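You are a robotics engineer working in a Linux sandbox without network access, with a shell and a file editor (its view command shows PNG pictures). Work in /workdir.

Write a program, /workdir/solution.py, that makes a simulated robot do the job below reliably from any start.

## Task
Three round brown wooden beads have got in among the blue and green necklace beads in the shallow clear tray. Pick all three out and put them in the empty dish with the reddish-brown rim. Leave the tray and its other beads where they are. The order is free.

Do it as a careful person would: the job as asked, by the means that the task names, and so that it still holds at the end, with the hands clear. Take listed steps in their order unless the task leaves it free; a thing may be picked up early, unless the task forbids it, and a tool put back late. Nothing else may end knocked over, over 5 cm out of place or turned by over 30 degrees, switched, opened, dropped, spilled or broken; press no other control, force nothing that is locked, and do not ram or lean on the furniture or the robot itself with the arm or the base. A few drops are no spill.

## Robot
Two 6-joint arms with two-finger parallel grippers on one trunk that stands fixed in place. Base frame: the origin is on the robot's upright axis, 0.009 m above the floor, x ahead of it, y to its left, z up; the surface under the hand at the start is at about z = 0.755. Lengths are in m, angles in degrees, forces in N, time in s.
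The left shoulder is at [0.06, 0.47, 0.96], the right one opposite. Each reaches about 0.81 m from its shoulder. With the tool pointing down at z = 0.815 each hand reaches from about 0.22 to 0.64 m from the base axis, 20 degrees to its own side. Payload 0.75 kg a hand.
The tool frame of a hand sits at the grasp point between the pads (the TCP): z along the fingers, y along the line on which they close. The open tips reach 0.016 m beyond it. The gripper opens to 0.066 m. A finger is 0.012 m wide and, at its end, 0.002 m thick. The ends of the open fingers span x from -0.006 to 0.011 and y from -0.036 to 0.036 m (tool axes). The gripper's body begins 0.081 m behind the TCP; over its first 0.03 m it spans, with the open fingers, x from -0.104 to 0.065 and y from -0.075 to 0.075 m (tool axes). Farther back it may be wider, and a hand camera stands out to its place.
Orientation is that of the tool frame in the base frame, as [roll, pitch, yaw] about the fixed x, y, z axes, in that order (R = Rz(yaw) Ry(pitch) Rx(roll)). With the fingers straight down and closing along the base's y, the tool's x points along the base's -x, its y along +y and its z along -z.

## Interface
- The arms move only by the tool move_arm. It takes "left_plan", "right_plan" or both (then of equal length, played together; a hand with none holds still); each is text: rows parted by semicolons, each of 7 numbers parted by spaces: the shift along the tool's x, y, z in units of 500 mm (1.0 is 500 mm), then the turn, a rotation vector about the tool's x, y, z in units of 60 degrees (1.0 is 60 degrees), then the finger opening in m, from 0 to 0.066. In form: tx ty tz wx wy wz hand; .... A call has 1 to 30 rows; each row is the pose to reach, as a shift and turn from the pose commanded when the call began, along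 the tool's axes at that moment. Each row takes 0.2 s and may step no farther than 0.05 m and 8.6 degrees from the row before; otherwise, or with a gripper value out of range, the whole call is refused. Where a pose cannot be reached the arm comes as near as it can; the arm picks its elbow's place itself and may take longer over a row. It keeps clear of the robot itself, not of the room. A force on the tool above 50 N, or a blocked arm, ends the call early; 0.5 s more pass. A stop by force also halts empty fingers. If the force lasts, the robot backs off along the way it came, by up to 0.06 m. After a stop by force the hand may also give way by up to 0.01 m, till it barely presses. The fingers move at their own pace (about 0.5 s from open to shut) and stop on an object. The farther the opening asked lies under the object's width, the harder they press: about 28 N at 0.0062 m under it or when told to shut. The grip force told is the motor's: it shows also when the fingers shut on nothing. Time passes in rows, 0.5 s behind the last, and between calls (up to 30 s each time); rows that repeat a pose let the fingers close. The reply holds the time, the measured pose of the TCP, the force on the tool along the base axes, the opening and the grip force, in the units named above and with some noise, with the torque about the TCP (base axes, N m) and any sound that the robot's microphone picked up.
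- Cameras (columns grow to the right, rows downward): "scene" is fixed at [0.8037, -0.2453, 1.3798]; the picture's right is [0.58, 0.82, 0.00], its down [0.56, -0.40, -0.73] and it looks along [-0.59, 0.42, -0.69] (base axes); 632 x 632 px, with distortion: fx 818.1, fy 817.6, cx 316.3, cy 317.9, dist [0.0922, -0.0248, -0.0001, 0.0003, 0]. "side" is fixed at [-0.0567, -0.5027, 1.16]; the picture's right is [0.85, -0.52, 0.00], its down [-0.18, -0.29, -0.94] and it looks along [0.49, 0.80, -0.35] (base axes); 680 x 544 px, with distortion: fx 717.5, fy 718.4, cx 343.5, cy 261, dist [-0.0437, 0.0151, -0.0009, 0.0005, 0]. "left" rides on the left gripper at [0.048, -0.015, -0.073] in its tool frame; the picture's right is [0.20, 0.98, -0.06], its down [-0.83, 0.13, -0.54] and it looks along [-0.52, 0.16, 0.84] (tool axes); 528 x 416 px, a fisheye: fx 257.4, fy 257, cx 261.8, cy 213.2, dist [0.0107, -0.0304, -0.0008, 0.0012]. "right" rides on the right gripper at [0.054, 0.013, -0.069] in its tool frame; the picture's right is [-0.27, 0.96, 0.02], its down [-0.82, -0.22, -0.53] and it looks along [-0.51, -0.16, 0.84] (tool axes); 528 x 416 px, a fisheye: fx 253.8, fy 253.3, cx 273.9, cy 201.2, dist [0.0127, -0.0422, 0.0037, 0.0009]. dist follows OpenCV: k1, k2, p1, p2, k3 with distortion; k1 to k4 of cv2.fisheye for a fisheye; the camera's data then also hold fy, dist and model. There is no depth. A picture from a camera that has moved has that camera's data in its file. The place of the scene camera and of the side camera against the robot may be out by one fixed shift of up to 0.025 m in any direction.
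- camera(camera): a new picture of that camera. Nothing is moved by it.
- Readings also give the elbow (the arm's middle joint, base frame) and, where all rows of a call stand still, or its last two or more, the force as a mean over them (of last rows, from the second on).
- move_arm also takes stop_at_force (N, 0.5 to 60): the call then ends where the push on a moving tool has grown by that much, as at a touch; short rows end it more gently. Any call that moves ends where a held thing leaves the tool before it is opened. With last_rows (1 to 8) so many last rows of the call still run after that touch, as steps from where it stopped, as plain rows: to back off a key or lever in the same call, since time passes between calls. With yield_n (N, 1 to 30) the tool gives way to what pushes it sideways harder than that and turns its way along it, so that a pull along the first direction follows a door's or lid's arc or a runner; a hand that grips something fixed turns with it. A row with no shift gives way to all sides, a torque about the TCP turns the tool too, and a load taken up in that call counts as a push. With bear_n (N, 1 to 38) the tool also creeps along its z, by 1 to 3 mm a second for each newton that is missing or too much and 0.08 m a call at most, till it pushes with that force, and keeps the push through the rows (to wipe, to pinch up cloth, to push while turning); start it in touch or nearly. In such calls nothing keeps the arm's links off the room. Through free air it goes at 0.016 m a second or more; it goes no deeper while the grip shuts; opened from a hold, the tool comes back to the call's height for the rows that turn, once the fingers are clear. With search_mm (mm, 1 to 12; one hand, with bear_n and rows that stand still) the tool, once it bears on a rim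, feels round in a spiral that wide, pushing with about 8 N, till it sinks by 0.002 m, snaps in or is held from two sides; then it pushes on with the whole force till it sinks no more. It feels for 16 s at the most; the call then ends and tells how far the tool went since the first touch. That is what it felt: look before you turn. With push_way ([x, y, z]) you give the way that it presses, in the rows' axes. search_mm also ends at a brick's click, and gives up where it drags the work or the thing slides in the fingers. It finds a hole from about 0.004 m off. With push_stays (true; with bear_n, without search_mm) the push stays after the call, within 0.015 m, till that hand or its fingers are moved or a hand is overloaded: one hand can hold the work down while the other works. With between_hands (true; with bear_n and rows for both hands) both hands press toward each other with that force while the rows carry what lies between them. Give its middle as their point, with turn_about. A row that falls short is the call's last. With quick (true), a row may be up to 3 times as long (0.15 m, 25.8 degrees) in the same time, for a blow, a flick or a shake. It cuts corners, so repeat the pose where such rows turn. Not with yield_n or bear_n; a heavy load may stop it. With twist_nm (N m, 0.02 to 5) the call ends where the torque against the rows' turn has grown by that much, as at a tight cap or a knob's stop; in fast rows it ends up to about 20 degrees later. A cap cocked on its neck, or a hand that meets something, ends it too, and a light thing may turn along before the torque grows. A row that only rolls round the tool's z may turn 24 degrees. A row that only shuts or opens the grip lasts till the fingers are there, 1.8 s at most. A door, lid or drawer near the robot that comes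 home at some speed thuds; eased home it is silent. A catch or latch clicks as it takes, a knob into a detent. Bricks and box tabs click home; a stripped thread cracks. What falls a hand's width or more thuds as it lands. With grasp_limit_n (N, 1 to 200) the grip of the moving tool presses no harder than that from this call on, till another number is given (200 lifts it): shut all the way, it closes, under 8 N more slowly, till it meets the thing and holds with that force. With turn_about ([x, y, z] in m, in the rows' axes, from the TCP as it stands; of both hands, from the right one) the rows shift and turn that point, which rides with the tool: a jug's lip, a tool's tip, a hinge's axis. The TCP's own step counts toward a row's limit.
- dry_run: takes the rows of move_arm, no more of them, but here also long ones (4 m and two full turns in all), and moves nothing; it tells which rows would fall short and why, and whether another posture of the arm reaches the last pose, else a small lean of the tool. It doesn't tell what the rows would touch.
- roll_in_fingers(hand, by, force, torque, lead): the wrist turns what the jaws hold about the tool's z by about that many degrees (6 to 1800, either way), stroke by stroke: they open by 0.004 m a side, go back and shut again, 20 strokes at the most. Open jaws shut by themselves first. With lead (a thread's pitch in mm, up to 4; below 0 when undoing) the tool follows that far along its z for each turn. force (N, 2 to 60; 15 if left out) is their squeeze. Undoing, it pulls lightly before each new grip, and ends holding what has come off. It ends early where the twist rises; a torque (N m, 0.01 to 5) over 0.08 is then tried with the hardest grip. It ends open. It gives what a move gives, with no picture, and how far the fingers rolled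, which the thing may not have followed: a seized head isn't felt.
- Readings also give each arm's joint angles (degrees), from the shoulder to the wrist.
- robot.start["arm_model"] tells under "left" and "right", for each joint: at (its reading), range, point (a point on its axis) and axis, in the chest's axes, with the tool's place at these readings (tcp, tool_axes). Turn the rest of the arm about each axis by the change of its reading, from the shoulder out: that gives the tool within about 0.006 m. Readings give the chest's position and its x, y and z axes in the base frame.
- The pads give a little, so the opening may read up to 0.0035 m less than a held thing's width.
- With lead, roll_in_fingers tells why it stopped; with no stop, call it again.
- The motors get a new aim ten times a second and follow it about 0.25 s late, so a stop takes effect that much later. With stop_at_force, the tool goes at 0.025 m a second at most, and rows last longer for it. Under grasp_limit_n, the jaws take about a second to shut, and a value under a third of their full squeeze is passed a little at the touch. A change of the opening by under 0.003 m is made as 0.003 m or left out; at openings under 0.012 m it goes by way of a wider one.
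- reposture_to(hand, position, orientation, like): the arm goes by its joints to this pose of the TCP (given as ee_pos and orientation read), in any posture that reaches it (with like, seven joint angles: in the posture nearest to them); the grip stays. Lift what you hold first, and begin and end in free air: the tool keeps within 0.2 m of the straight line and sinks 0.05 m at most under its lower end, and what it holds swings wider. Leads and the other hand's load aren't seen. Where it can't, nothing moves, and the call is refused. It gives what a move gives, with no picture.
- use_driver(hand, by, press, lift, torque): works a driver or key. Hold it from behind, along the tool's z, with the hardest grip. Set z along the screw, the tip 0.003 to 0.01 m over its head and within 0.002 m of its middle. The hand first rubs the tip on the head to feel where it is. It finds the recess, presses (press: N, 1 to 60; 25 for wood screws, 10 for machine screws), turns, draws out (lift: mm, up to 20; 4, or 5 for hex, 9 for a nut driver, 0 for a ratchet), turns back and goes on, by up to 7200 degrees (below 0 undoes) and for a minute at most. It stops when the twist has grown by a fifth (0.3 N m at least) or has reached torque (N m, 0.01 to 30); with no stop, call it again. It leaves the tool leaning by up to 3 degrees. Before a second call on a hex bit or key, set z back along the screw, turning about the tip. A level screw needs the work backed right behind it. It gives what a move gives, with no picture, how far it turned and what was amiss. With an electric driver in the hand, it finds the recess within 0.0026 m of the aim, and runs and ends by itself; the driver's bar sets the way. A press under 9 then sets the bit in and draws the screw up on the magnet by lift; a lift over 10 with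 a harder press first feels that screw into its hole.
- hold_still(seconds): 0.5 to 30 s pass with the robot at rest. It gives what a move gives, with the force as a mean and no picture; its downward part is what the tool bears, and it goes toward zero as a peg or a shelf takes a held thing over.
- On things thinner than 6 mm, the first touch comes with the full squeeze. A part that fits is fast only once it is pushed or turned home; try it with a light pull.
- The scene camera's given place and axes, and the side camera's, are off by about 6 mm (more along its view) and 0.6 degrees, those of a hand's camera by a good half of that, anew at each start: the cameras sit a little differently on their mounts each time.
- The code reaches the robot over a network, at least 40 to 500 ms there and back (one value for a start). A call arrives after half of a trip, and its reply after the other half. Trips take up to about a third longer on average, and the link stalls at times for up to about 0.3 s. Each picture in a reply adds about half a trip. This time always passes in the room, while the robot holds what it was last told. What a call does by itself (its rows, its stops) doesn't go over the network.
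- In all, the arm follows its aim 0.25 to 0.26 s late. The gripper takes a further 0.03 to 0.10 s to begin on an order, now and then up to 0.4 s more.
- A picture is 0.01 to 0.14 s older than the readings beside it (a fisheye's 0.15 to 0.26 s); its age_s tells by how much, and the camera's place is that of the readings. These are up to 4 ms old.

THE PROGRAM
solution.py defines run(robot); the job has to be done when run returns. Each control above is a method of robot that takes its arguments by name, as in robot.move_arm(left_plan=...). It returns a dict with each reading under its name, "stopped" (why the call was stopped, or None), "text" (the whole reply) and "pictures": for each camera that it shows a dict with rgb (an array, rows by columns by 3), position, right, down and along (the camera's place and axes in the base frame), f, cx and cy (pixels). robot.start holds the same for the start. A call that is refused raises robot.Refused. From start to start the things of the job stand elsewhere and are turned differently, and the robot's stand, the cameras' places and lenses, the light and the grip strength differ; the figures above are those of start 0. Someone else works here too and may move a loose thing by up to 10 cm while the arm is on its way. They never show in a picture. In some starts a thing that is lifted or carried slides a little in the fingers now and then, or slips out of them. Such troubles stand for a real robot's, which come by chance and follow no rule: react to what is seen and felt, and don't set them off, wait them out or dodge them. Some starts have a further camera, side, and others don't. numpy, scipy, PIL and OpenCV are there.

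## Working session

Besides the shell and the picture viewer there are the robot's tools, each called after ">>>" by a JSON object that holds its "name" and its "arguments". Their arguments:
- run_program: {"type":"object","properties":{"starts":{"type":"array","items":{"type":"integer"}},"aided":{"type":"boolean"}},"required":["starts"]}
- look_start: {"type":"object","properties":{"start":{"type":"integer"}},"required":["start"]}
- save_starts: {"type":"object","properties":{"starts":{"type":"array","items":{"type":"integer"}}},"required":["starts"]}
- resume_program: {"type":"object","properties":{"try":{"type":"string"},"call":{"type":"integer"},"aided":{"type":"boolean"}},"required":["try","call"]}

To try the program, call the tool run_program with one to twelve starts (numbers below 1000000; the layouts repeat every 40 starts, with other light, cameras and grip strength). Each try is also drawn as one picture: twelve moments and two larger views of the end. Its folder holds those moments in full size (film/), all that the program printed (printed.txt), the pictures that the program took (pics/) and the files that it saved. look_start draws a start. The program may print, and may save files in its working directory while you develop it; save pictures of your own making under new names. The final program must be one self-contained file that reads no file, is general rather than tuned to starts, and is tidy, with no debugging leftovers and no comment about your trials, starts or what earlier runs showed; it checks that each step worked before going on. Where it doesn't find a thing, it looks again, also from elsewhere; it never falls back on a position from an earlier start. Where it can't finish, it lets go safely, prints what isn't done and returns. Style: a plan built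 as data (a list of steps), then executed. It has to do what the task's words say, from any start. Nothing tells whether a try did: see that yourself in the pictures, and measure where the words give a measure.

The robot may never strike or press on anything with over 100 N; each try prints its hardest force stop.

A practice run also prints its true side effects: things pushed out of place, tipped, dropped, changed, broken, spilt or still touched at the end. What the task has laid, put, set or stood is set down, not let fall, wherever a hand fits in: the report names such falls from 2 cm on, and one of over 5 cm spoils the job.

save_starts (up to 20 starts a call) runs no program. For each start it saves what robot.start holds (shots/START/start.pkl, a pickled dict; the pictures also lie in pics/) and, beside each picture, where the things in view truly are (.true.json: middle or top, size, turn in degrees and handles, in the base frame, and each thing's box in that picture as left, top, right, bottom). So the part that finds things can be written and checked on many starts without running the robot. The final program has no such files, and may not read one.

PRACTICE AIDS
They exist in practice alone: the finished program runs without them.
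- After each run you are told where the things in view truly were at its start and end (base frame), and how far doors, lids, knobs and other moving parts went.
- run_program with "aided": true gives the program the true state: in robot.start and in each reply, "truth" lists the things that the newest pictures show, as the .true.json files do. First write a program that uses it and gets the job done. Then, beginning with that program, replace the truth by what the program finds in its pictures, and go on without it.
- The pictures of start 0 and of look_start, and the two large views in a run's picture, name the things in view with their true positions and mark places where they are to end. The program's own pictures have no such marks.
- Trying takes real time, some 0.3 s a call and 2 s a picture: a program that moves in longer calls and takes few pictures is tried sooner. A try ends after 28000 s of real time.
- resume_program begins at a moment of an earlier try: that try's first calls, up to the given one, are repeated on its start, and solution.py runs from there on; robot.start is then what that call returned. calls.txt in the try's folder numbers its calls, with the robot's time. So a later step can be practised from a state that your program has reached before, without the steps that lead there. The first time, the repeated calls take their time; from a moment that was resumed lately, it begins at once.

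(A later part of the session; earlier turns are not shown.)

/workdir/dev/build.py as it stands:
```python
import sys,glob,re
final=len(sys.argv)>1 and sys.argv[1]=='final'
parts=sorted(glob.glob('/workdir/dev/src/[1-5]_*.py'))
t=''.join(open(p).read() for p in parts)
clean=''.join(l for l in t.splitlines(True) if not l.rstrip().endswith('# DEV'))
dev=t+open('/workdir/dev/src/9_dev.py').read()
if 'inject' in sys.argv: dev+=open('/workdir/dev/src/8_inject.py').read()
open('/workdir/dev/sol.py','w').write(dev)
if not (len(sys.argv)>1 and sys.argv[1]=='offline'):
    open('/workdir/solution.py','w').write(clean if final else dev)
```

>>> {"name": "run_program", "arguments": {"starts": [220000,231241,242483,253725,264966,276208,287450,298691,309932,321173,332416,343657]}}

```text
start 220000: the program ran to its end; ended at 304 s after 164 calls; force stops 0; side effects: none; picture: runs/030_start220000/film.png
truly, at the start (base frame, m): wooden bead middle [0.518, 0.074, 0.765], turned -47.0 degrees; sorting dish top [0.308, 0.003, 0.759], turned -135.0 degrees; wooden bead middle [0.531, 0.112, 0.765], turned -89.0 degrees; wooden bead middle [0.562, 0.098, 0.765], turned -57.0 degrees; bead tray middle [0.527, 0.096, 0.762], turned -30.0 degrees; sorting dish middle [0.308, 0.003, 0.767], turned -135.0 degrees; tare key of the scale middle [0.409, 0.364, 0.773], slid to -0.0 (shut 0.0, open 0.001); large pearl bead middle [0.512, 0.275, 0.764], turned 78.0 degrees; large pearl bead middle [0.519, 0.266, 0.764], turned 41.0 degrees; large pearl bead middle [0.516, 0.286, 0.764], turned 4.0 degrees; small crystal bead middle [0.516, -0.031, 0.757], turned 43.0 degrees; beading line middle [0.51, -0.018, 0.757]; large pearl bead middle [0.523, 0.276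, 0.764], turned -60.0 degrees; small crystal bead middle [0.52, -0.034, 0.757], turned 68.0 degrees; large pearl bead middle [0.52, 0.296, 0.764], turned 115.0 degrees; large pearl bead middle [0.53, 0.267, 0.764], turned 152.0 degrees
truly, at the end (base frame, m): wooden bead middle [0.283, 0.001, 0.768], turned 14.0 degrees; sorting dish top [0.311, -0.003, 0.759], turned -134.0 degrees; wooden bead middle [0.316, -0.016, 0.768], turned -173.0 degrees; wooden bead middle [0.316, 0.014, 0.767], turned 0.0 degrees; bead tray middle [0.527, 0.096, 0.762], turned -30.0 degrees; power key of the scale middle [0.396, 0.431, 0.773], slid to -0.0 (shut 0.0, open 0.001); tare key of the scale middle [0.409, 0.364, 0.773], slid to -0.0 (shut 0.0, open 0.001); bottle of distilled water middle [0.457, 0.663, 0.85], turned -61.0 degrees; bead scale middle [0.446, 0.406, 0.765], turned -79.0 degrees; chain-nose pliers middle [0.521, -0.494, 0.759], turned -29.0 degrees; arm of the pliers middle [0.519, -0.463, 0.759], turned to 0.0 degrees (shut 0.0, open 30.0); tweezers middle [0.561, -0.38, 0.759], turned 5.0 degrees; leaf of the tweezers middle [0.554, -0.376, 0.759], turned to -0.0 degrees (shut 0.0, open 5.0); bead box middle [0.488, -0.269, 0.769], turned -95.0 degrees; large pearl bead middle [0.52, 0.296, 0.764], turned 115.0 degrees; large pearl bead middle [0.516, 0.286, 0.764], turned 4.0 degrees
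truly, parts that move: tare key of the scale slides from 0 (shut) to 1 (open) mm: -0 at the start, -0 to -0 on the way, -0 at the end; arm of the pliers turns from 0 (shut) to 30 (open) degrees: 0 at the start, 0 to 0 on the way, 0 at the end; power key of the scale slides from 0 (shut) to 1 (open) mm: -0 at the start, -0 to -0 on the way, -0 at the end; leaf of the tweezers turns from 0 (shut) to 5 (open) degrees: -0 at the start, -0 to -0 on the way, -0 at the end
Done: all three wooden beads lie in the dish.
SUMMARY calls 165 time 304.3 cpu 15 []

start 231241: the program ran to its end; ended at 281 s after 167 calls; force stops 0; side effects: none; picture: runs/030_start231241/film.png
truly, at the start (base frame, m): wooden bead middle [0.454, 0.02, 0.704], turned 59.0 degrees; sorting dish top [0.344, -0.18, 0.698], turned 127.0 degrees; wooden bead middle [0.475, -0.015, 0.704], turned -178.0 degrees; wooden bead middle [0.453, -0.02, 0.704], turned -178.0 degrees; bead tray middle [0.465, -0.002, 0.702], turned -161.0 degrees; crystal bead middle [0.405, 0.021, 0.698], turned -95.0 degrees; pearl bead middle [0.423, 0.015, 0.7], turned -170.0 degrees; speckled bead middle [0.431, 0.013, 0.701], turned 99.0 degrees; speckled bead middle [0.421, 0.006, 0.701], turned 126.0 degrees; small crystal bead middle [0.445, 0.008, 0.698], turned -172.0 degrees; faceted bead middle [0.488, 0.033, 0.7], turned -139.0 degrees; crystal bead middle [0.432, -0.005, 0.7], turned -165.0 degrees; small crystal bead middle [0.456, 0.004, 0.698], turned -172.0 degrees; small crystal bead middle [0.452, -0.003, 0.698], turned -157.0 degrees; small crystal bead middle [0.437, -0.01, 0.698], turned -131.0 degrees; small crystal bead middle [0.466, 0.003, 0.698], turned -176.0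 degrees
truly, at the end (base frame, m): wooden bead middle [0.359, -0.161, 0.706], turned 13.0 degrees; sorting dish top [0.344, -0.175, 0.698], turned 126.0 degrees; wooden bead middle [0.333, -0.167, 0.706], turned 140.0 degrees; wooden bead middle [0.329, -0.192, 0.706], turned -94.0 degrees; bead tray middle [0.466, -0.005, 0.702], turned -160.0 degrees; lid middle [0.541, 0.584, 0.853], turned -87.0 degrees; power key of the scale middle [0.418, 0.352, 0.713], slid to -0.0 (shut 0.0, open 0.001); arm of the pliers middle [0.42, -0.546, 0.699], turned to 0.0 degrees (shut 0.0, open 30.0); leaf of the tweezers middle [0.442, -0.494, 0.699], turned to -0.0 degrees (shut 0.0, open 5.0); tweezers middle [0.449, -0.498, 0.699], turned 7.0 degrees; pearl bead middle [0.415, -0.366, 0.699], turned -104.0 degrees; faceted bead middle [0.378, -0.33, 0.7], turned -30.0 degrees; pearl bead middle [0.387, -0.335, 0.699], turned 17.0 degrees; oval bead middle [0.388, -0.325, 0.702], turned -67.0 degrees; chain-nose pliers middle [0.439, -0.572, 0.699], turned 4.0 degrees; bead box middle [0.404, -0.333, 0.707], turned -104.0 degrees
truly, parts that move: power key of the scale slides from 0 (shut) to 1 (open) mm: -0 at the start, -0 to -0 on the way, -0 at the end; arm of the pliers turns from 0 (shut) to 30 (open) degrees: 0 at the start, 0 to 0 on the way, 0 at the end; leaf of the tweezers turns from 0 (shut) to 5 (open) degrees: -0 at the start, -0 to -0 on the way, -0 at the end
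Done: all three wooden beads lie in the dish.
SUMMARY calls 168 time 280.9 cpu 14 []

start 242483: the program ran to its end; ended at 322 s after 171 calls; force stops 0; side effects: none; picture: runs/030_start242483/film.png
truly, at the start (base frame, m): wooden bead middle [0.512, 0.159, 0.721], turned 28.0 degrees; sorting dish top [0.279, -0.062, 0.716], turned -66.0 degrees; wooden bead middle [0.474, 0.172, 0.721], turned -63.0 degrees; wooden bead middle [0.482, 0.195, 0.721], turned 142.0 degrees; bead tray middle [0.49, 0.168, 0.719], turned 59.0 degrees; sorting dish middle [0.279, -0.062, 0.724], turned -66.0 degrees; tare key of the scale middle [0.362, 0.388, 0.73], slid to -0.0 (shut 0.0, open 0.001); large pearl bead middle [0.409, 0.317, 0.721], turned -13.0 degrees; large pearl bead middle [0.412, 0.328, 0.721], turned 24.0 degrees; large pearl bead middle [0.413, 0.298, 0.721], turned 24.0 degrees; large pearl bead middle [0.417, 0.309, 0.721], turned 98.0 degrees; large pearl bead middle [0.42, 0.32, 0.721], turned -114.0 degrees; large pearl bead middle [0.423, 0.331, 0.721], turned -50.0 degrees; large pearl bead middle [0.428, 0.312, 0.721], turned -151.0 degrees; pearl dish middle [0.42, 0.313, 0.724], turned -87.0 degrees; large pearl bead middle [0.431, 0.323, 0.721], turned -13.0 degrees
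truly, at the end (base frame, m): wooden bead middle [0.287, -0.06, 0.724], turned -6.0 degrees; sorting dish top [0.28, -0.066, 0.716], turned -65.0 degrees; wooden bead middle [0.257, -0.075, 0.724], turned -41.0 degrees; wooden bead middle [0.289, -0.089, 0.724], turned 123.0 degrees; bead tray middle [0.49, 0.168, 0.719], turned 59.0 degrees; lid middle [0.435, 0.688, 0.898], turned -72.0 degrees; power key of the scale middle [0.335, 0.45, 0.73], slid to -0.0 (shut 0.0, open 0.001); tare key of the scale middle [0.362, 0.388, 0.73], slid to -0.0 (shut 0.0, open 0.001); bead scale middle [0.389, 0.436, 0.722], turned -67.0 degrees; bottle of distilled water middle [0.435, 0.688, 0.807], turned -72.0 degrees; large pearl bead middle [0.412, 0.328, 0.721], turned 24.0 degrees; large pearl bead middle [0.423, 0.331, 0.721], turned -50.0 degrees; large pearl bead middle [0.409, 0.317, 0.721], turned -13.0 degrees; large pearl bead middle [0.434, 0.334, 0.721], turned 61.0 degrees; large pearl bead middle [0.42, 0.32, 0.721], turned -114.0 degrees; large pearl bead middle [0.431, 0.323, 0.721], turned -13.0 degrees
truly, parts that move: tare key of the scale slides from 0 (shut) to 1 (open) mm: -0 at the start, -0 to -0 on the way, -0 at the end; arm of the pliers turns from 0 (shut) to 30 (open) degrees: 0 at the start, 0 to 0 on the way, 0 at the end; power key of the scale slides from 0 (shut) to 1 (open) mm: -0 at the start, -0 to -0 on the way, -0 at the end
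Done: all three wooden beads lie in the dish.
SUMMARY calls 172 time 322.2 cpu 16 []

start 253725: the program ran to its end; ended at 307 s after 171 calls; force stops 0; side effects: none; picture: runs/030_start253725/film.png
truly, at the start (base frame, m): wooden bead middle [0.537, 0.077, 0.754], turned -47.0 degrees; sorting dish top [0.289, -0.149, 0.748], turned -99.0 degrees; wooden bead middle [0.518, 0.037, 0.754], turned 127.0 degrees; wooden bead middle [0.501, 0.054, 0.754], turned -148.0 degrees; bead tray middle [0.524, 0.054, 0.752], turned 144.0 degrees; large pearl bead middle [0.455, 0.224, 0.755], turned -17.0 degrees; large pearl bead middle [0.466, 0.23, 0.755], turned 57.0 degrees; large pearl bead middle [0.477, 0.212, 0.755], turned 131.0 degrees; sorting dish middle [0.289, -0.149, 0.757], turned -99.0 degrees; large pearl bead middle [0.465, 0.243, 0.755], turned -54.0 degrees; large pearl bead middle [0.477, 0.224, 0.755], turned 168.0 degrees; pearl dish middle [0.472, 0.231, 0.757], turned -128.0 degrees; large pearl bead middle [0.477, 0.237, 0.755], turned -155.0 degrees; large pearl bead middle [0.489, 0.218, 0.755], turned -91.0 degrees; large pearl bead middle [0.476, 0.25, 0.755], turned -17.0 degrees; large pearl bead middle [0.488, 0.231, 0.755], turned -54.0 degrees
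truly, at the end (base frame, m): wooden bead middle [0.3, -0.134, 0.757], turned -152.0 degrees; sorting dish top [0.292, -0.142, 0.748], turned -99.0 degrees; wooden bead middle [0.272, -0.161, 0.757], turned 159.0 degrees; wooden bead middle [0.309, -0.165, 0.757], turned 164.0 degrees; bead tray middle [0.524, 0.054, 0.752], turned 144.0 degrees; tare key of the scale middle [0.425, 0.483, 0.764], slid to -0.0 (shut 0.0, open 0.002); power key of the scale middle [0.481, 0.534, 0.764], slid to -0.0 (shut 0.0, open 0.002); bead scale middle [0.486, 0.472, 0.756], turned -138.0 degrees; arm of the pliers middle [0.523, -0.529, 0.749], turned to 0.0 degrees (shut 0.0, open 30.0); faceted bead middle [0.476, -0.314, 0.751], turned -12.0 degrees; chain-nose pliers middle [0.538, -0.554, 0.749], turned -1.0 degrees; pearl bead middle [0.487, -0.316, 0.75], turned 35.0 degrees; pearl bead middle [0.476, -0.3, 0.75], turned -113.0 degrees; oval bead middle [0.485, -0.305, 0.752], turned -49.0 degrees; pearl bead middle [0.473, -0.292, 0.75], turned -39.0 degrees; crystal bead middle [0.495, -0.31, 0.75], turned 25.0 degrees
truly, parts that move: arm of the pliers turns from 0 (shut) to 30 (open) degrees: 0 at the start, 0 to 0 on the way, 0 at the end; leaf of the tweezers turns from 0 (shut) to 5 (open) degrees: -0 at the start, -0 to -0 on the way, -0 at the end; tare key of the scale slides from 0 (shut) to 2 (open) mm: -0 at the start, -0 to -0 on the way, -0 at the end; power key of the scale slides from 0 (shut) to 2 (open) mm: -0 at the start, -0 to -0 on the way, -0 at the end
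Done: all three wooden beads lie in the dish.
SUMMARY calls 172 time 306.5 cpu 15 []

start 264966: the program ran to its end; ended at 321 s after 171 calls; force stops 0; side effects: none; picture: runs/030_start264966/film.png
truly, at the start (base frame, m): wooden bead middle [0.399, 0.418, 0.735], turned -139.0 degrees; sorting dish top [0.359, 0.09, 0.729], turned 162.0 degrees; wooden bead middle [0.438, 0.419, 0.735], turned -27.0 degrees; wooden bead middle [0.432, 0.398, 0.735], turned 154.0 degrees; bead tray middle [0.423, 0.417, 0.733], turned -100.0 degrees; sorting dish middle [0.359, 0.09, 0.738], turned 162.0 degrees; large pearl bead middle [0.286, 0.511, 0.735], turned 96.0 degrees; large pearl bead middle [0.277, 0.518, 0.735], turned 170.0 degrees; large pearl bead middle [0.266, 0.513, 0.735], turned 59.0 degrees; large pearl bead middle [0.288, 0.534, 0.735], turned -116.0 degrees; large pearl bead middle [0.278, 0.53, 0.735], turned -79.0 degrees; large pearl bead middle [0.267, 0.525, 0.735], turned -42.0 degrees; pearl dish middle [0.274, 0.523, 0.738], turned -15.0 degrees; large pearl bead middle [0.257, 0.52, 0.735], turned 96.0 degrees; faceted bead middle [0.404, 0.453, 0.731], turned -77.0 degrees; large pearl bead middle [0.279, 0.541, 0.735], turned 22.0 degrees
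truly, at the end (base frame, m): wooden bead middle [0.378, 0.092, 0.738], turned 175.0 degrees; sorting dish top [0.364, 0.084, 0.729], turned 162.0 degrees; wooden bead middle [0.35, 0.072, 0.738], turned -118.0 degrees; wooden bead middle [0.342, 0.106, 0.738], turned -167.0 degrees; bead tray middle [0.419, 0.417, 0.733], turned -100.0 degrees; large pearl bead middle [0.286, 0.511, 0.735], turned 96.0 degrees; large pearl bead middle [0.277, 0.518, 0.735], turned 170.0 degrees; large pearl bead middle [0.266, 0.513, 0.735], turned 59.0 degrees; large pearl bead middle [0.288, 0.534, 0.735], turned -116.0 degrees; large pearl bead middle [0.278, 0.53, 0.735], turned -79.0 degrees; large pearl bead middle [0.267, 0.525, 0.735], turned -42.0 degrees; pearl dish middle [0.274, 0.523, 0.738], turned -15.0 degrees; large pearl bead middle [0.257, 0.52, 0.735], turned 96.0 degrees; large pearl bead middle [0.279, 0.541, 0.735], turned 22.0 degrees; large pearl bead middle [0.268, 0.536, 0.735], turned 59.0 degrees; large pearl bead middle [0.258, 0.531, 0.735], turned 22.0 degrees
Done: all three wooden beads lie in the dish.
SUMMARY calls 172 time 320.4 cpu 17 []

start 276208: the program ran to its end; ended at 288 s after 158 calls; force stops 0; side effects: none; picture: runs/030_start276208/film.png
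truly, at the start (base frame, m): wooden bead middle [0.36, 0.366, 0.658], turned 69.0 degrees; sorting dish top [0.324, 0.127, 0.653], turned 153.0 degrees; wooden bead middle [0.321, 0.361, 0.658], turned 69.0 degrees; wooden bead middle [0.325, 0.383, 0.658], turned 69.0 degrees; bead tray middle [0.337, 0.365, 0.657], turned 85.0 degrees; sorting dish middle [0.324, 0.127, 0.661], turned 153.0 degrees; speckled bead middle [0.361, 0.4, 0.655], turned 14.0 degrees; pearl bead middle [0.368, 0.395, 0.655], turned 78.0 degrees; speckled bead middle [0.363, 0.389, 0.655], turned -14.0 degrees; crystal bead middle [0.381, 0.409, 0.653], turned 160.0 degrees; crystal bead middle [0.347, 0.395, 0.654], turned 81.0 degrees; small crystal bead middle [0.34, 0.392, 0.653], turned 116.0 degrees; small crystal bead middle [0.353, 0.378, 0.653], turned 75.0 degrees; small crystal bead middle [0.341, 0.376, 0.653], turned 90.0 degrees; small crystal bead middle [0.346, 0.37, 0.653], turned 75.0 degrees; small crystal bead middle [0.336, 0.359, 0.653], turned 115.0 degrees
truly, at the end (base frame, m): wooden bead middle [0.339, 0.106, 0.661], turned 27.0 degrees; sorting dish top [0.322, 0.126, 0.653], turned 153.0 degrees; wooden bead middle [0.31, 0.115, 0.661], turned -15.0 degrees; wooden bead middle [0.333, 0.138, 0.661], turned -11.0 degrees; bead tray middle [0.336, 0.365, 0.657], turned 85.0 degrees; crystal bead middle [0.346, 0.395, 0.654], turned 81.0 degrees; speckled bead middle [0.36, 0.4, 0.655], turned 14.0 degrees; resin pendant middle [0.357, 0.524, 0.652], turned -48.0 degrees; small crystal bead middle [0.339, 0.393, 0.653], turned 116.0 degrees; speckled bead middle [0.362, 0.389, 0.656], turned -18.0 degrees; pearl bead middle [0.368, 0.396, 0.655], turned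 79.0 degrees; crystal bead middle [0.381, 0.409, 0.653], turned 160.0 degrees; small crystal bead middle [0.34, 0.377, 0.653], turned 90.0 degrees; small crystal bead middle [0.345, 0.371, 0.653], turned 75.0 degrees; small crystal bead middle [0.335, 0.359, 0.653], turned 116.0 degrees; small crystal bead middle [0.318, 0.349, 0.653], turned 86.0 degrees
Done: all three wooden beads lie in the dish.
SUMMARY calls 159 time 288.0 cpu 13 []

start 287450: the program ran to its end; ended at 350 s after 167 calls; force stops 0; side effects: none; picture: runs/030_start287450/film.png
truly, at the start (base frame, m): wooden bead middle [0.559, -0.023, 0.765], turned 104.0 degrees; sorting dish top [0.277, -0.135, 0.759], turned 158.0 degrees; wooden bead middle [0.53, -0.049, 0.765], turned 104.0 degrees; wooden bead middle [0.521, -0.029, 0.765], turned 104.0 degrees; bead tray middle [0.54, -0.037, 0.762], turned 121.0 degrees; sorting dish middle [0.277, -0.135, 0.768], turned 158.0 degrees; tare key of the scale middle [0.446, 0.268, 0.773], slid to -0.0 (shut 0.0, open 0.001); large pearl bead middle [0.536, 0.127, 0.765], turned -12.0 degrees; large pearl bead middle [0.539, 0.138, 0.765], turned 25.0 degrees; large pearl bead middle [0.54, 0.108, 0.765], turned 25.0 degrees; large pearl bead middle [0.544, 0.119, 0.765], turned 99.0 degrees; large pearl bead middle [0.547, 0.13, 0.765], turned -113.0 degrees; pearl dish middle [0.547, 0.123, 0.768], turned -86.0 degrees; large pearl bead middle [0.55, 0.141, 0.765], turned -49.0 degrees; large pearl bead middle [0.555, 0.122, 0.765], turned -150.0 degrees; large pearl bead middle [0.558, 0.133, 0.765], turned -12.0 degrees
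truly, at the end (base frame, m): wooden bead middle [0.26, -0.126, 0.768], turned 156.0 degrees; sorting dish top [0.282, -0.136, 0.759], turned 158.0 degrees; wooden bead middle [0.294, -0.129, 0.768], turned 119.0 degrees; wooden bead middle [0.287, -0.154, 0.769], turned 35.0 degrees; bead tray middle [0.541, -0.037, 0.762], turned 121.0 degrees; power key of the scale middle [0.463, 0.333, 0.773], slid to -0.0 (shut 0.0, open 0.001); tweezers middle [0.508, -0.48, 0.761], turned -30.0 degrees; leaf of the tweezers middle [0.505, -0.472, 0.761], turned to -0.0 degrees (shut 0.0, open 5.0); pearl bead middle [0.47, -0.355, 0.761], turned -23.0 degrees; faceted bead middle [0.466, -0.346, 0.762], turned -70.0 degrees; bead box middle [0.484, -0.364, 0.77], turned -144.0 degrees; crystal bead middle [0.478, -0.358, 0.761], turned -33.0 degrees; oval bead middle [0.477, -0.349, 0.764], turned -107.0 degrees; faceted bead middle [0.497, -0.382, 0.762], turned -144.0 degrees; speckled bead middle [0.486, -0.356, 0.761], turned -33.0 degrees; arm of the pliers middle [0.507, -0.552, 0.76], turned to 0.0 degrees (shut 0.0, open 30.0)
truly, parts that move: tare key of the scale slides from 0 (shut) to 1 (open) mm: -0 at the start, -0 to -0 on the way, -0 at the end; power key of the scale slides from 0 (shut) to 1 (open) mm: -0 at the start, -0 to -0 on the way, -0 at the end; leaf of the tweezers turns from 0 (shut) to 5 (open) degrees: -0 at the start, -0 to -0 on the way, -0 at the end; arm of the pliers turns from 0 (shut) to 30 (open) degrees: 0 at the start, 0 to 0 on the way, 0 at the end
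Done: all three wooden beads lie in the dish.
SUMMARY calls 168 time 349.8 cpu 15 []

start 298691: the program ran to its end; ended at 320 s after 161 calls; force stops 0; side effects: none; picture: runs/030_start298691/film.png
truly, at the start (base frame, m): wooden bead middle [0.511, 0.018, 0.834], turned 78.0 degrees; sorting dish top [0.462, -0.21, 0.827], turned -155.0 degrees; wooden bead middle [0.545, 0.045, 0.834], turned -153.0 degrees; wooden bead middle [0.56, 0.025, 0.834], turned 103.0 degrees; bead tray middle [0.536, 0.029, 0.831], turned -47.0 degrees; sorting dish middle [0.462, -0.21, 0.837], turned -155.0 degrees; faceted bead middle [0.491, 0.036, 0.829], turned -24.0 degrees; small crystal bead middle [0.535, 0.056, 0.827], turned -46.0 degrees; small crystal bead middle [0.532, 0.034, 0.827], turned -17.0 degrees; small crystal bead middle [0.531, 0.028, 0.827], turned -61.0 degrees; small crystal bead middle [0.534, 0.017, 0.827], turned -57.0 degrees; small crystal bead middle [0.535, 0.006, 0.827], turned -57.0 degrees; small crystal bead middle [0.543, 0.017, 0.827], turned -42.0 degrees; speckled bead middle [0.536, -0.011, 0.83], turned -147.0 degrees; large pearl bead middle [0.569, 0.185, 0.833], turned 1.0 degrees; pearl bead middle [0.538, -0.02, 0.829], turned -55.0 degrees
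truly, at the end (base frame, m): wooden bead middle [0.434, -0.222, 0.837], turned 62.0 degrees; sorting dish top [0.465, -0.207, 0.827], turned -155.0 degrees; wooden bead middle [0.451, -0.209, 0.837], turned -142.0 degrees; wooden bead middle [0.488, -0.206, 0.836], turned 151.0 degrees; bead tray middle [0.538, 0.032, 0.831], turned -47.0 degrees; oval bead middle [0.54, -0.399, 0.832], turned -42.0 degrees; leaf of the tweezers middle [0.558, -0.489, 0.829], turned to -0.0 degrees (shut 0.0, open 5.0); tweezers middle [0.565, -0.495, 0.829], turned -4.0 degrees; bead scale middle [0.574, 0.417, 0.835], turned -81.0 degrees; bead box middle [0.559, -0.4, 0.838], turned -79.0 degrees; arm of the pliers middle [0.54, -0.611, 0.828], turned to -0.0 degrees (shut 0.0, open 30.0); bottle of distilled water middle [0.604, 0.675, 0.927], turned -87.0 degrees; sorting dish middle [0.465, -0.207, 0.837], turned -155.0 degrees; chain-nose pliers middle [0.569, -0.63, 0.828], turned 24.0 degrees
truly, parts that move: power key of the scale slides from 0 (shut) to 2 (open) mm: -0 at the start, -0 to -0 on the way, -0 at the end; tare key of the scale slides from 0 (shut) to 2 (open) mm: -0 at the start, -0 to -0 on the way, -0 at the end; leaf of the tweezers turns from 0 (shut) to 5 (open) degrees: -0 at the start, -0 to -0 on the way, -0 at the end; arm of the pliers turns from 0 (shut) to 30 (open) degrees: -0 at the start, -0 to -0 on the way, -0 at the end
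Done: all three wooden beads lie in the dish.
SUMMARY calls 162 time 319.4 cpu 12 []

start 309932: the program ran to its end; ended at 329 s after 170 calls; force stops 0; side effects: none; picture: runs/030_start309932/film.png
truly, at the start (base frame, m): wooden bead middle [0.406, 0.036, 0.739], turned 128.0 degrees; sorting dish top [0.314, -0.133, 0.733], turned 81.0 degrees; wooden bead middle [0.406, 0.084, 0.739], turned -21.0 degrees; wooden bead middle [0.428, 0.068, 0.739], turned -31.0 degrees; bead tray middle [0.408, 0.06, 0.737], turned -14.0 degrees; sorting dish middle [0.314, -0.133, 0.742], turned 81.0 degrees; small crystal bead middle [0.395, 0.079, 0.733], turned -14.0 degrees; faceted bead middle [0.371, 0.043, 0.735], turned 8.0 degrees; small crystal bead middle [0.402, 0.061, 0.733], turned 16.0 degrees; small crystal bead middle [0.405, 0.056, 0.733], turned -28.0 degrees; small crystal bead middle [0.412, 0.05, 0.733], turned -24.0 degrees; small crystal bead middle [0.419, 0.054, 0.733], turned -9.0 degrees; large pearl bead middle [0.386, 0.232, 0.739], turned 51.0 degrees; small crystal bead middle [0.419, 0.041, 0.733], turned -24.0 degrees; large pearl bead middle [0.374, 0.247, 0.739], turned 14.0 degrees; large pearl bead middle [0.385, 0.243, 0.739], turned 125.0 degrees
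truly, at the end (base frame, m): wooden bead middle [0.334, -0.145, 0.742], turned 163.0 degrees; sorting dish top [0.314, -0.134, 0.733], turned 81.0 degrees; wooden bead middle [0.298, -0.127, 0.741], turned 20.0 degrees; wooden bead middle [0.305, -0.158, 0.742], turned -28.0 degrees; bead tray middle [0.408, 0.06, 0.737], turned -14.0 degrees; power key of the scale middle [0.375, 0.444, 0.747], slid to -0.0 (shut 0.0, open 0.001); lid middle [0.512, 0.659, 0.903], turned -108.0 degrees; tare key of the scale middle [0.38, 0.376, 0.747], slid to -0.0 (shut 0.0, open 0.001); bead scale middle [0.421, 0.413, 0.74], turned -86.0 degrees; bottle of distilled water middle [0.512, 0.659, 0.818], turned -108.0 degrees; start key of the ultrasonic cleaner middle [0.608, 0.543, 0.831], slid to -0.0 (shut 0.0, open 0.001); large pearl bead middle [0.374, 0.247, 0.739], turned 14.0 degrees; large pearl bead middle [0.393, 0.251, 0.739], turned -124.0 degrees; pearl dish middle [0.386, 0.248, 0.742], turned -60.0 degrees; small crystal bead middle [0.472, -0.272, 0.733], turned -94.0 degrees; faceted bead middle [0.444, -0.245, 0.735], turned -20.0 degrees
truly, parts that move: power key of the scale slides from 0 (shut) to 1 (open) mm: -0 at the start, -0 to -0 on the way, -0 at the end; tare key of the scale slides from 0 (shut) to 1 (open) mm: -0 at the start, -0 to -0 on the way, -0 at the end; start key of the ultrasonic cleaner slides from 0 (shut) to 1 (open) mm: -0 at the start, -0 to -0 on the way, -0 at the end
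Done: all three wooden beads lie in the dish.
SUMMARY calls 171 time 328.9 cpu 16 []

start 321173: the program ran to its end; ended at 362 s after 175 calls; force stops 0; side effects: none; picture: runs/030_start321173/film.png
truly, at the start (base frame, m): wooden bead middle [0.287, 0.096, 0.723], turned -42.0 degrees; sorting dish top [0.414, 0.388, 0.718], turned 134.0 degrees; wooden bead middle [0.249, 0.109, 0.723], turned -75.0 degrees; wooden bead middle [0.257, 0.137, 0.723], turned -103.0 degrees; bead tray middle [0.265, 0.105, 0.721], turned 58.0 degrees; faceted bead middle [0.269, 0.065, 0.72], turned 81.0 degrees; small crystal bead middle [0.267, 0.101, 0.717], turned 44.0 degrees; small crystal bead middle [0.261, 0.1, 0.717], turned 88.0 degrees; small crystal bead middle [0.275, 0.106, 0.717], turned 48.0 degrees; speckled bead middle [0.299, 0.115, 0.72], turned -41.0 degrees; small crystal bead middle [0.285, 0.11, 0.717], turned 48.0 degrees; small crystal bead middle [0.241, 0.098, 0.717], turned 59.0 degrees; small crystal bead middle [0.274, 0.114, 0.717], turned 63.0 degrees; speckled bead middle [0.303, 0.126, 0.72], turned -10.0 degrees; crystal bead middle [0.288, 0.128, 0.719], turned 54.0 degrees; small crystal bead middle [0.28, 0.129, 0.717], turned 89.0 degrees
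truly, at the end (base frame, m): wooden bead middle [0.426, 0.401, 0.726], turned -12.0 degrees; sorting dish top [0.418, 0.387, 0.718], turned 134.0 degrees; wooden bead middle [0.399, 0.398, 0.726], turned -90.0 degrees; wooden bead middle [0.413, 0.369, 0.726], turned -87.0 degrees; bead tray middle [0.265, 0.111, 0.721], turned 59.0 degrees; crystal bead middle [0.337, 0.407, 0.718], turned -79.0 degrees; large pearl bead middle [0.207, 0.444, 0.723], turned 132.0 degrees; large pearl bead middle [0.199, 0.453, 0.723], turned 58.0 degrees; large pearl bead middle [0.203, 0.433, 0.723], turned -53.0 degrees; large pearl bead middle [0.196, 0.442, 0.723], turned -16.0 degrees; large pearl bead middle [0.199, 0.422, 0.723], turned 169.0 degrees; large pearl bead middle [0.188, 0.451, 0.723], turned -53.0 degrees; large pearl bead middle [0.192, 0.431, 0.723], turned -154.0 degrees; resin pendant middle [0.373, 0.536, 0.717], turned -73.0 degrees; large pearl bead middle [0.184, 0.44, 0.723], turned -117.0 degrees; start key of the ultraviolet lamp middle [0.365, 0.677, 0.784], slid to -0.0 (shut 0.0, open 0.001)
truly, parts that move: start key of the ultraviolet lamp slides from 0 (shut) to 1 (open) mm: -0 at the start, -0 to -0 on the way, -0 at the end
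Done: all three wooden beads lie in the dish.
SUMMARY calls 176 time 361.9 cpu 13 []

start 332416: the program ran to its end; ended at 325 s after 163 calls; force stops 0; side effects: none; picture: runs/030_start332416/film.png
truly, at the start (base frame, m): wooden bead middle [0.481, -0.017, 0.707], turned -26.0 degrees; sorting dish top [0.359, -0.064, 0.701], turned -72.0 degrees; wooden bead middle [0.479, 0.024, 0.707], turned -158.0 degrees; wooden bead middle [0.51, 0.021, 0.707], turned 96.0 degrees; bead tray middle [0.481, 0.008, 0.705], turned -9.0 degrees; large pearl bead middle [0.465, 0.183, 0.707], turned -10.0 degrees; large pearl bead middle [0.474, 0.19, 0.707], turned 64.0 degrees; large pearl bead middle [0.472, 0.202, 0.707], turned -47.0 degrees; pearl dish middle [0.479, 0.191, 0.709], turned -121.0 degrees; large pearl bead middle [0.486, 0.174, 0.707], turned 138.0 degrees; large pearl bead middle [0.485, 0.186, 0.707], turned 175.0 degrees; large pearl bead middle [0.483, 0.198, 0.707], turned -148.0 degrees; large pearl bead middle [0.481, 0.209, 0.707], turned -10.0 degrees; tare key of the scale middle [0.445, 0.284, 0.716], slid to -0.0 (shut 0.0, open 0.001); large pearl bead middle [0.494, 0.194, 0.707], turned -47.0 degrees; large pearl bead middle [0.496, 0.181, 0.707], turned -84.0 degrees
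truly, at the end (base frame, m): wooden bead middle [0.354, -0.052, 0.71], turned 50.0 degrees; sorting dish top [0.361, -0.067, 0.701], turned -73.0 degrees; wooden bead middle [0.349, -0.082, 0.71], turned -153.0 degrees; wooden bead middle [0.383, -0.077, 0.71], turned 131.0 degrees; bead tray middle [0.482, 0.007, 0.705], turned -9.0 degrees; lid middle [0.492, 0.62, 0.862], turned -44.0 degrees; bottle of distilled water middle [0.492, 0.62, 0.782], turned -44.0 degrees; power key of the scale middle [0.414, 0.347, 0.716], slid to -0.0 (shut 0.0, open 0.001); tweezers middle [0.502, -0.509, 0.703], turned -32.0 degrees; leaf of the tweezers middle [0.499, -0.501, 0.703], turned to -0.0 degrees (shut 0.0, open 5.0); bead scale middle [0.471, 0.335, 0.709], turned -64.0 degrees; tare key of the scale middle [0.445, 0.284, 0.716], slid to -0.0 (shut 0.0, open 0.001); arm of the pliers middle [0.522, -0.562, 0.702], turned to -0.0 degrees (shut 0.0, open 30.0); chain-nose pliers middle [0.528, -0.592, 0.702], turned -20.0 degrees; large pearl bead middle [0.481, 0.209, 0.707], turned -10.0 degrees
truly, parts that move: tare key of the scale slides from 0 (shut) to 1 (open) mm: -0 at the start, -0 to -0 on the way, -0 at the end; leaf of the tweezers turns from 0 (shut) to 5 (open) degrees: -0 at the start, -0 to -0 on the way, -0 at the end; power key of the scale slides from 0 (shut) to 1 (open) mm: -0 at the start, -0 to -0 on the way, -0 at the end; arm of the pliers turns from 0 (shut) to 30 (open) degrees: -0 at the start, -0 to -0 on the way, -0 at the end
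Done: all three wooden beads lie in the dish.
SUMMARY calls 164 time 324.9 cpu 13 []

start 343657: the program ran to its end; ended at 301 s after 164 calls; force stops 0; side effects: none; picture: runs/030_start343657/film.png
truly, at the start (base frame, m): wooden bead middle [0.412, -0.082, 0.756], turned 54.0 degrees; sorting dish top [0.315, -0.242, 0.75], turned -45.0 degrees; wooden bead middle [0.372, -0.077, 0.756], turned -49.0 degrees; wooden bead middle [0.378, -0.047, 0.756], turned -110.0 degrees; bead tray middle [0.388, -0.078, 0.753], turned 71.0 degrees; sorting dish middle [0.315, -0.242, 0.758], turned -45.0 degrees; faceted bead middle [0.391, -0.344, 0.752], turned -4.0 degrees; pearl bead middle [0.378, -0.372, 0.751], turned -105.0 degrees; oval bead middle [0.387, -0.375, 0.754], turned -41.0 degrees; pearl bead middle [0.39, -0.366, 0.751], turned -179.0 degrees; faceted bead middle [0.38, -0.384, 0.752], turned -4.0 degrees; speckled bead middle [0.397, -0.37, 0.752], turned 33.0 degrees; pearl bead middle [0.404, -0.362, 0.751], turned -68.0 degrees; bead box middle [0.404, -0.376, 0.759], turned -78.0 degrees; pearl bead middle [0.406, -0.369, 0.751], turned 70.0 degrees; faceted bead middle [0.427, -0.371, 0.752], turned -78.0 degrees
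truly, at the end (base frame, m): wooden bead middle [0.333, -0.225, 0.758], turned 119.0 degrees; sorting dish top [0.317, -0.239, 0.75], turned -44.0 degrees; wooden bead middle [0.308, -0.233, 0.758], turned -17.0 degrees; wooden bead middle [0.301, -0.257, 0.758], turned -52.0 degrees; bead tray middle [0.388, -0.078, 0.753], turned 71.0 degrees; lid middle [0.513, 0.597, 0.92], turned -66.0 degrees; power key of the scale middle [0.378, 0.343, 0.764], slid to -0.0 (shut 0.0, open 0.001); faceted bead middle [0.38, -0.384, 0.752], turned -4.0 degrees; oval bead middle [0.387, -0.375, 0.754], turned -41.0 degrees; pearl bead middle [0.378, -0.372, 0.751], turned -105.0 degrees; bead box middle [0.404, -0.376, 0.759], turned -78.0 degrees; pearl bead middle [0.39, -0.366, 0.751], turned -179.0 degrees; speckled bead middle [0.397, -0.37, 0.752], turned 33.0 degrees; bottle of distilled water middle [0.513, 0.597, 0.835], turned -66.0 degrees; pearl bead middle [0.429, -0.4, 0.751], turned -78.0 degrees; arm of the pliers middle [0.399, -0.582, 0.75], turned to 0.0 degrees (shut 0.0, open 30.0)
truly, parts that move: power key of the scale slides from 0 (shut) to 1 (open) mm: -0 at the start, -0 to -0 on the way, -0 at the end; arm of the pliers turns from 0 (shut) to 30 (open) degrees: 0 at the start, 0 to 0 on the way, 0 at the end
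Done: all three wooden beads lie in the dish.
SUMMARY calls 165 time 300.6 cpu 15 []
```

```bash
cd /workdir/dev && python build.py final && cd /workdir && wc solution.py && grep -n "DEV\|debug\|open(" solution.py | head; awk 'length>120' solution.py | wc -l; python -c "import solution; print(solution.run)"
```

```text
 1333  7709 62490 solution.py
0
<function run at 0x7fd3abce22a0>
```

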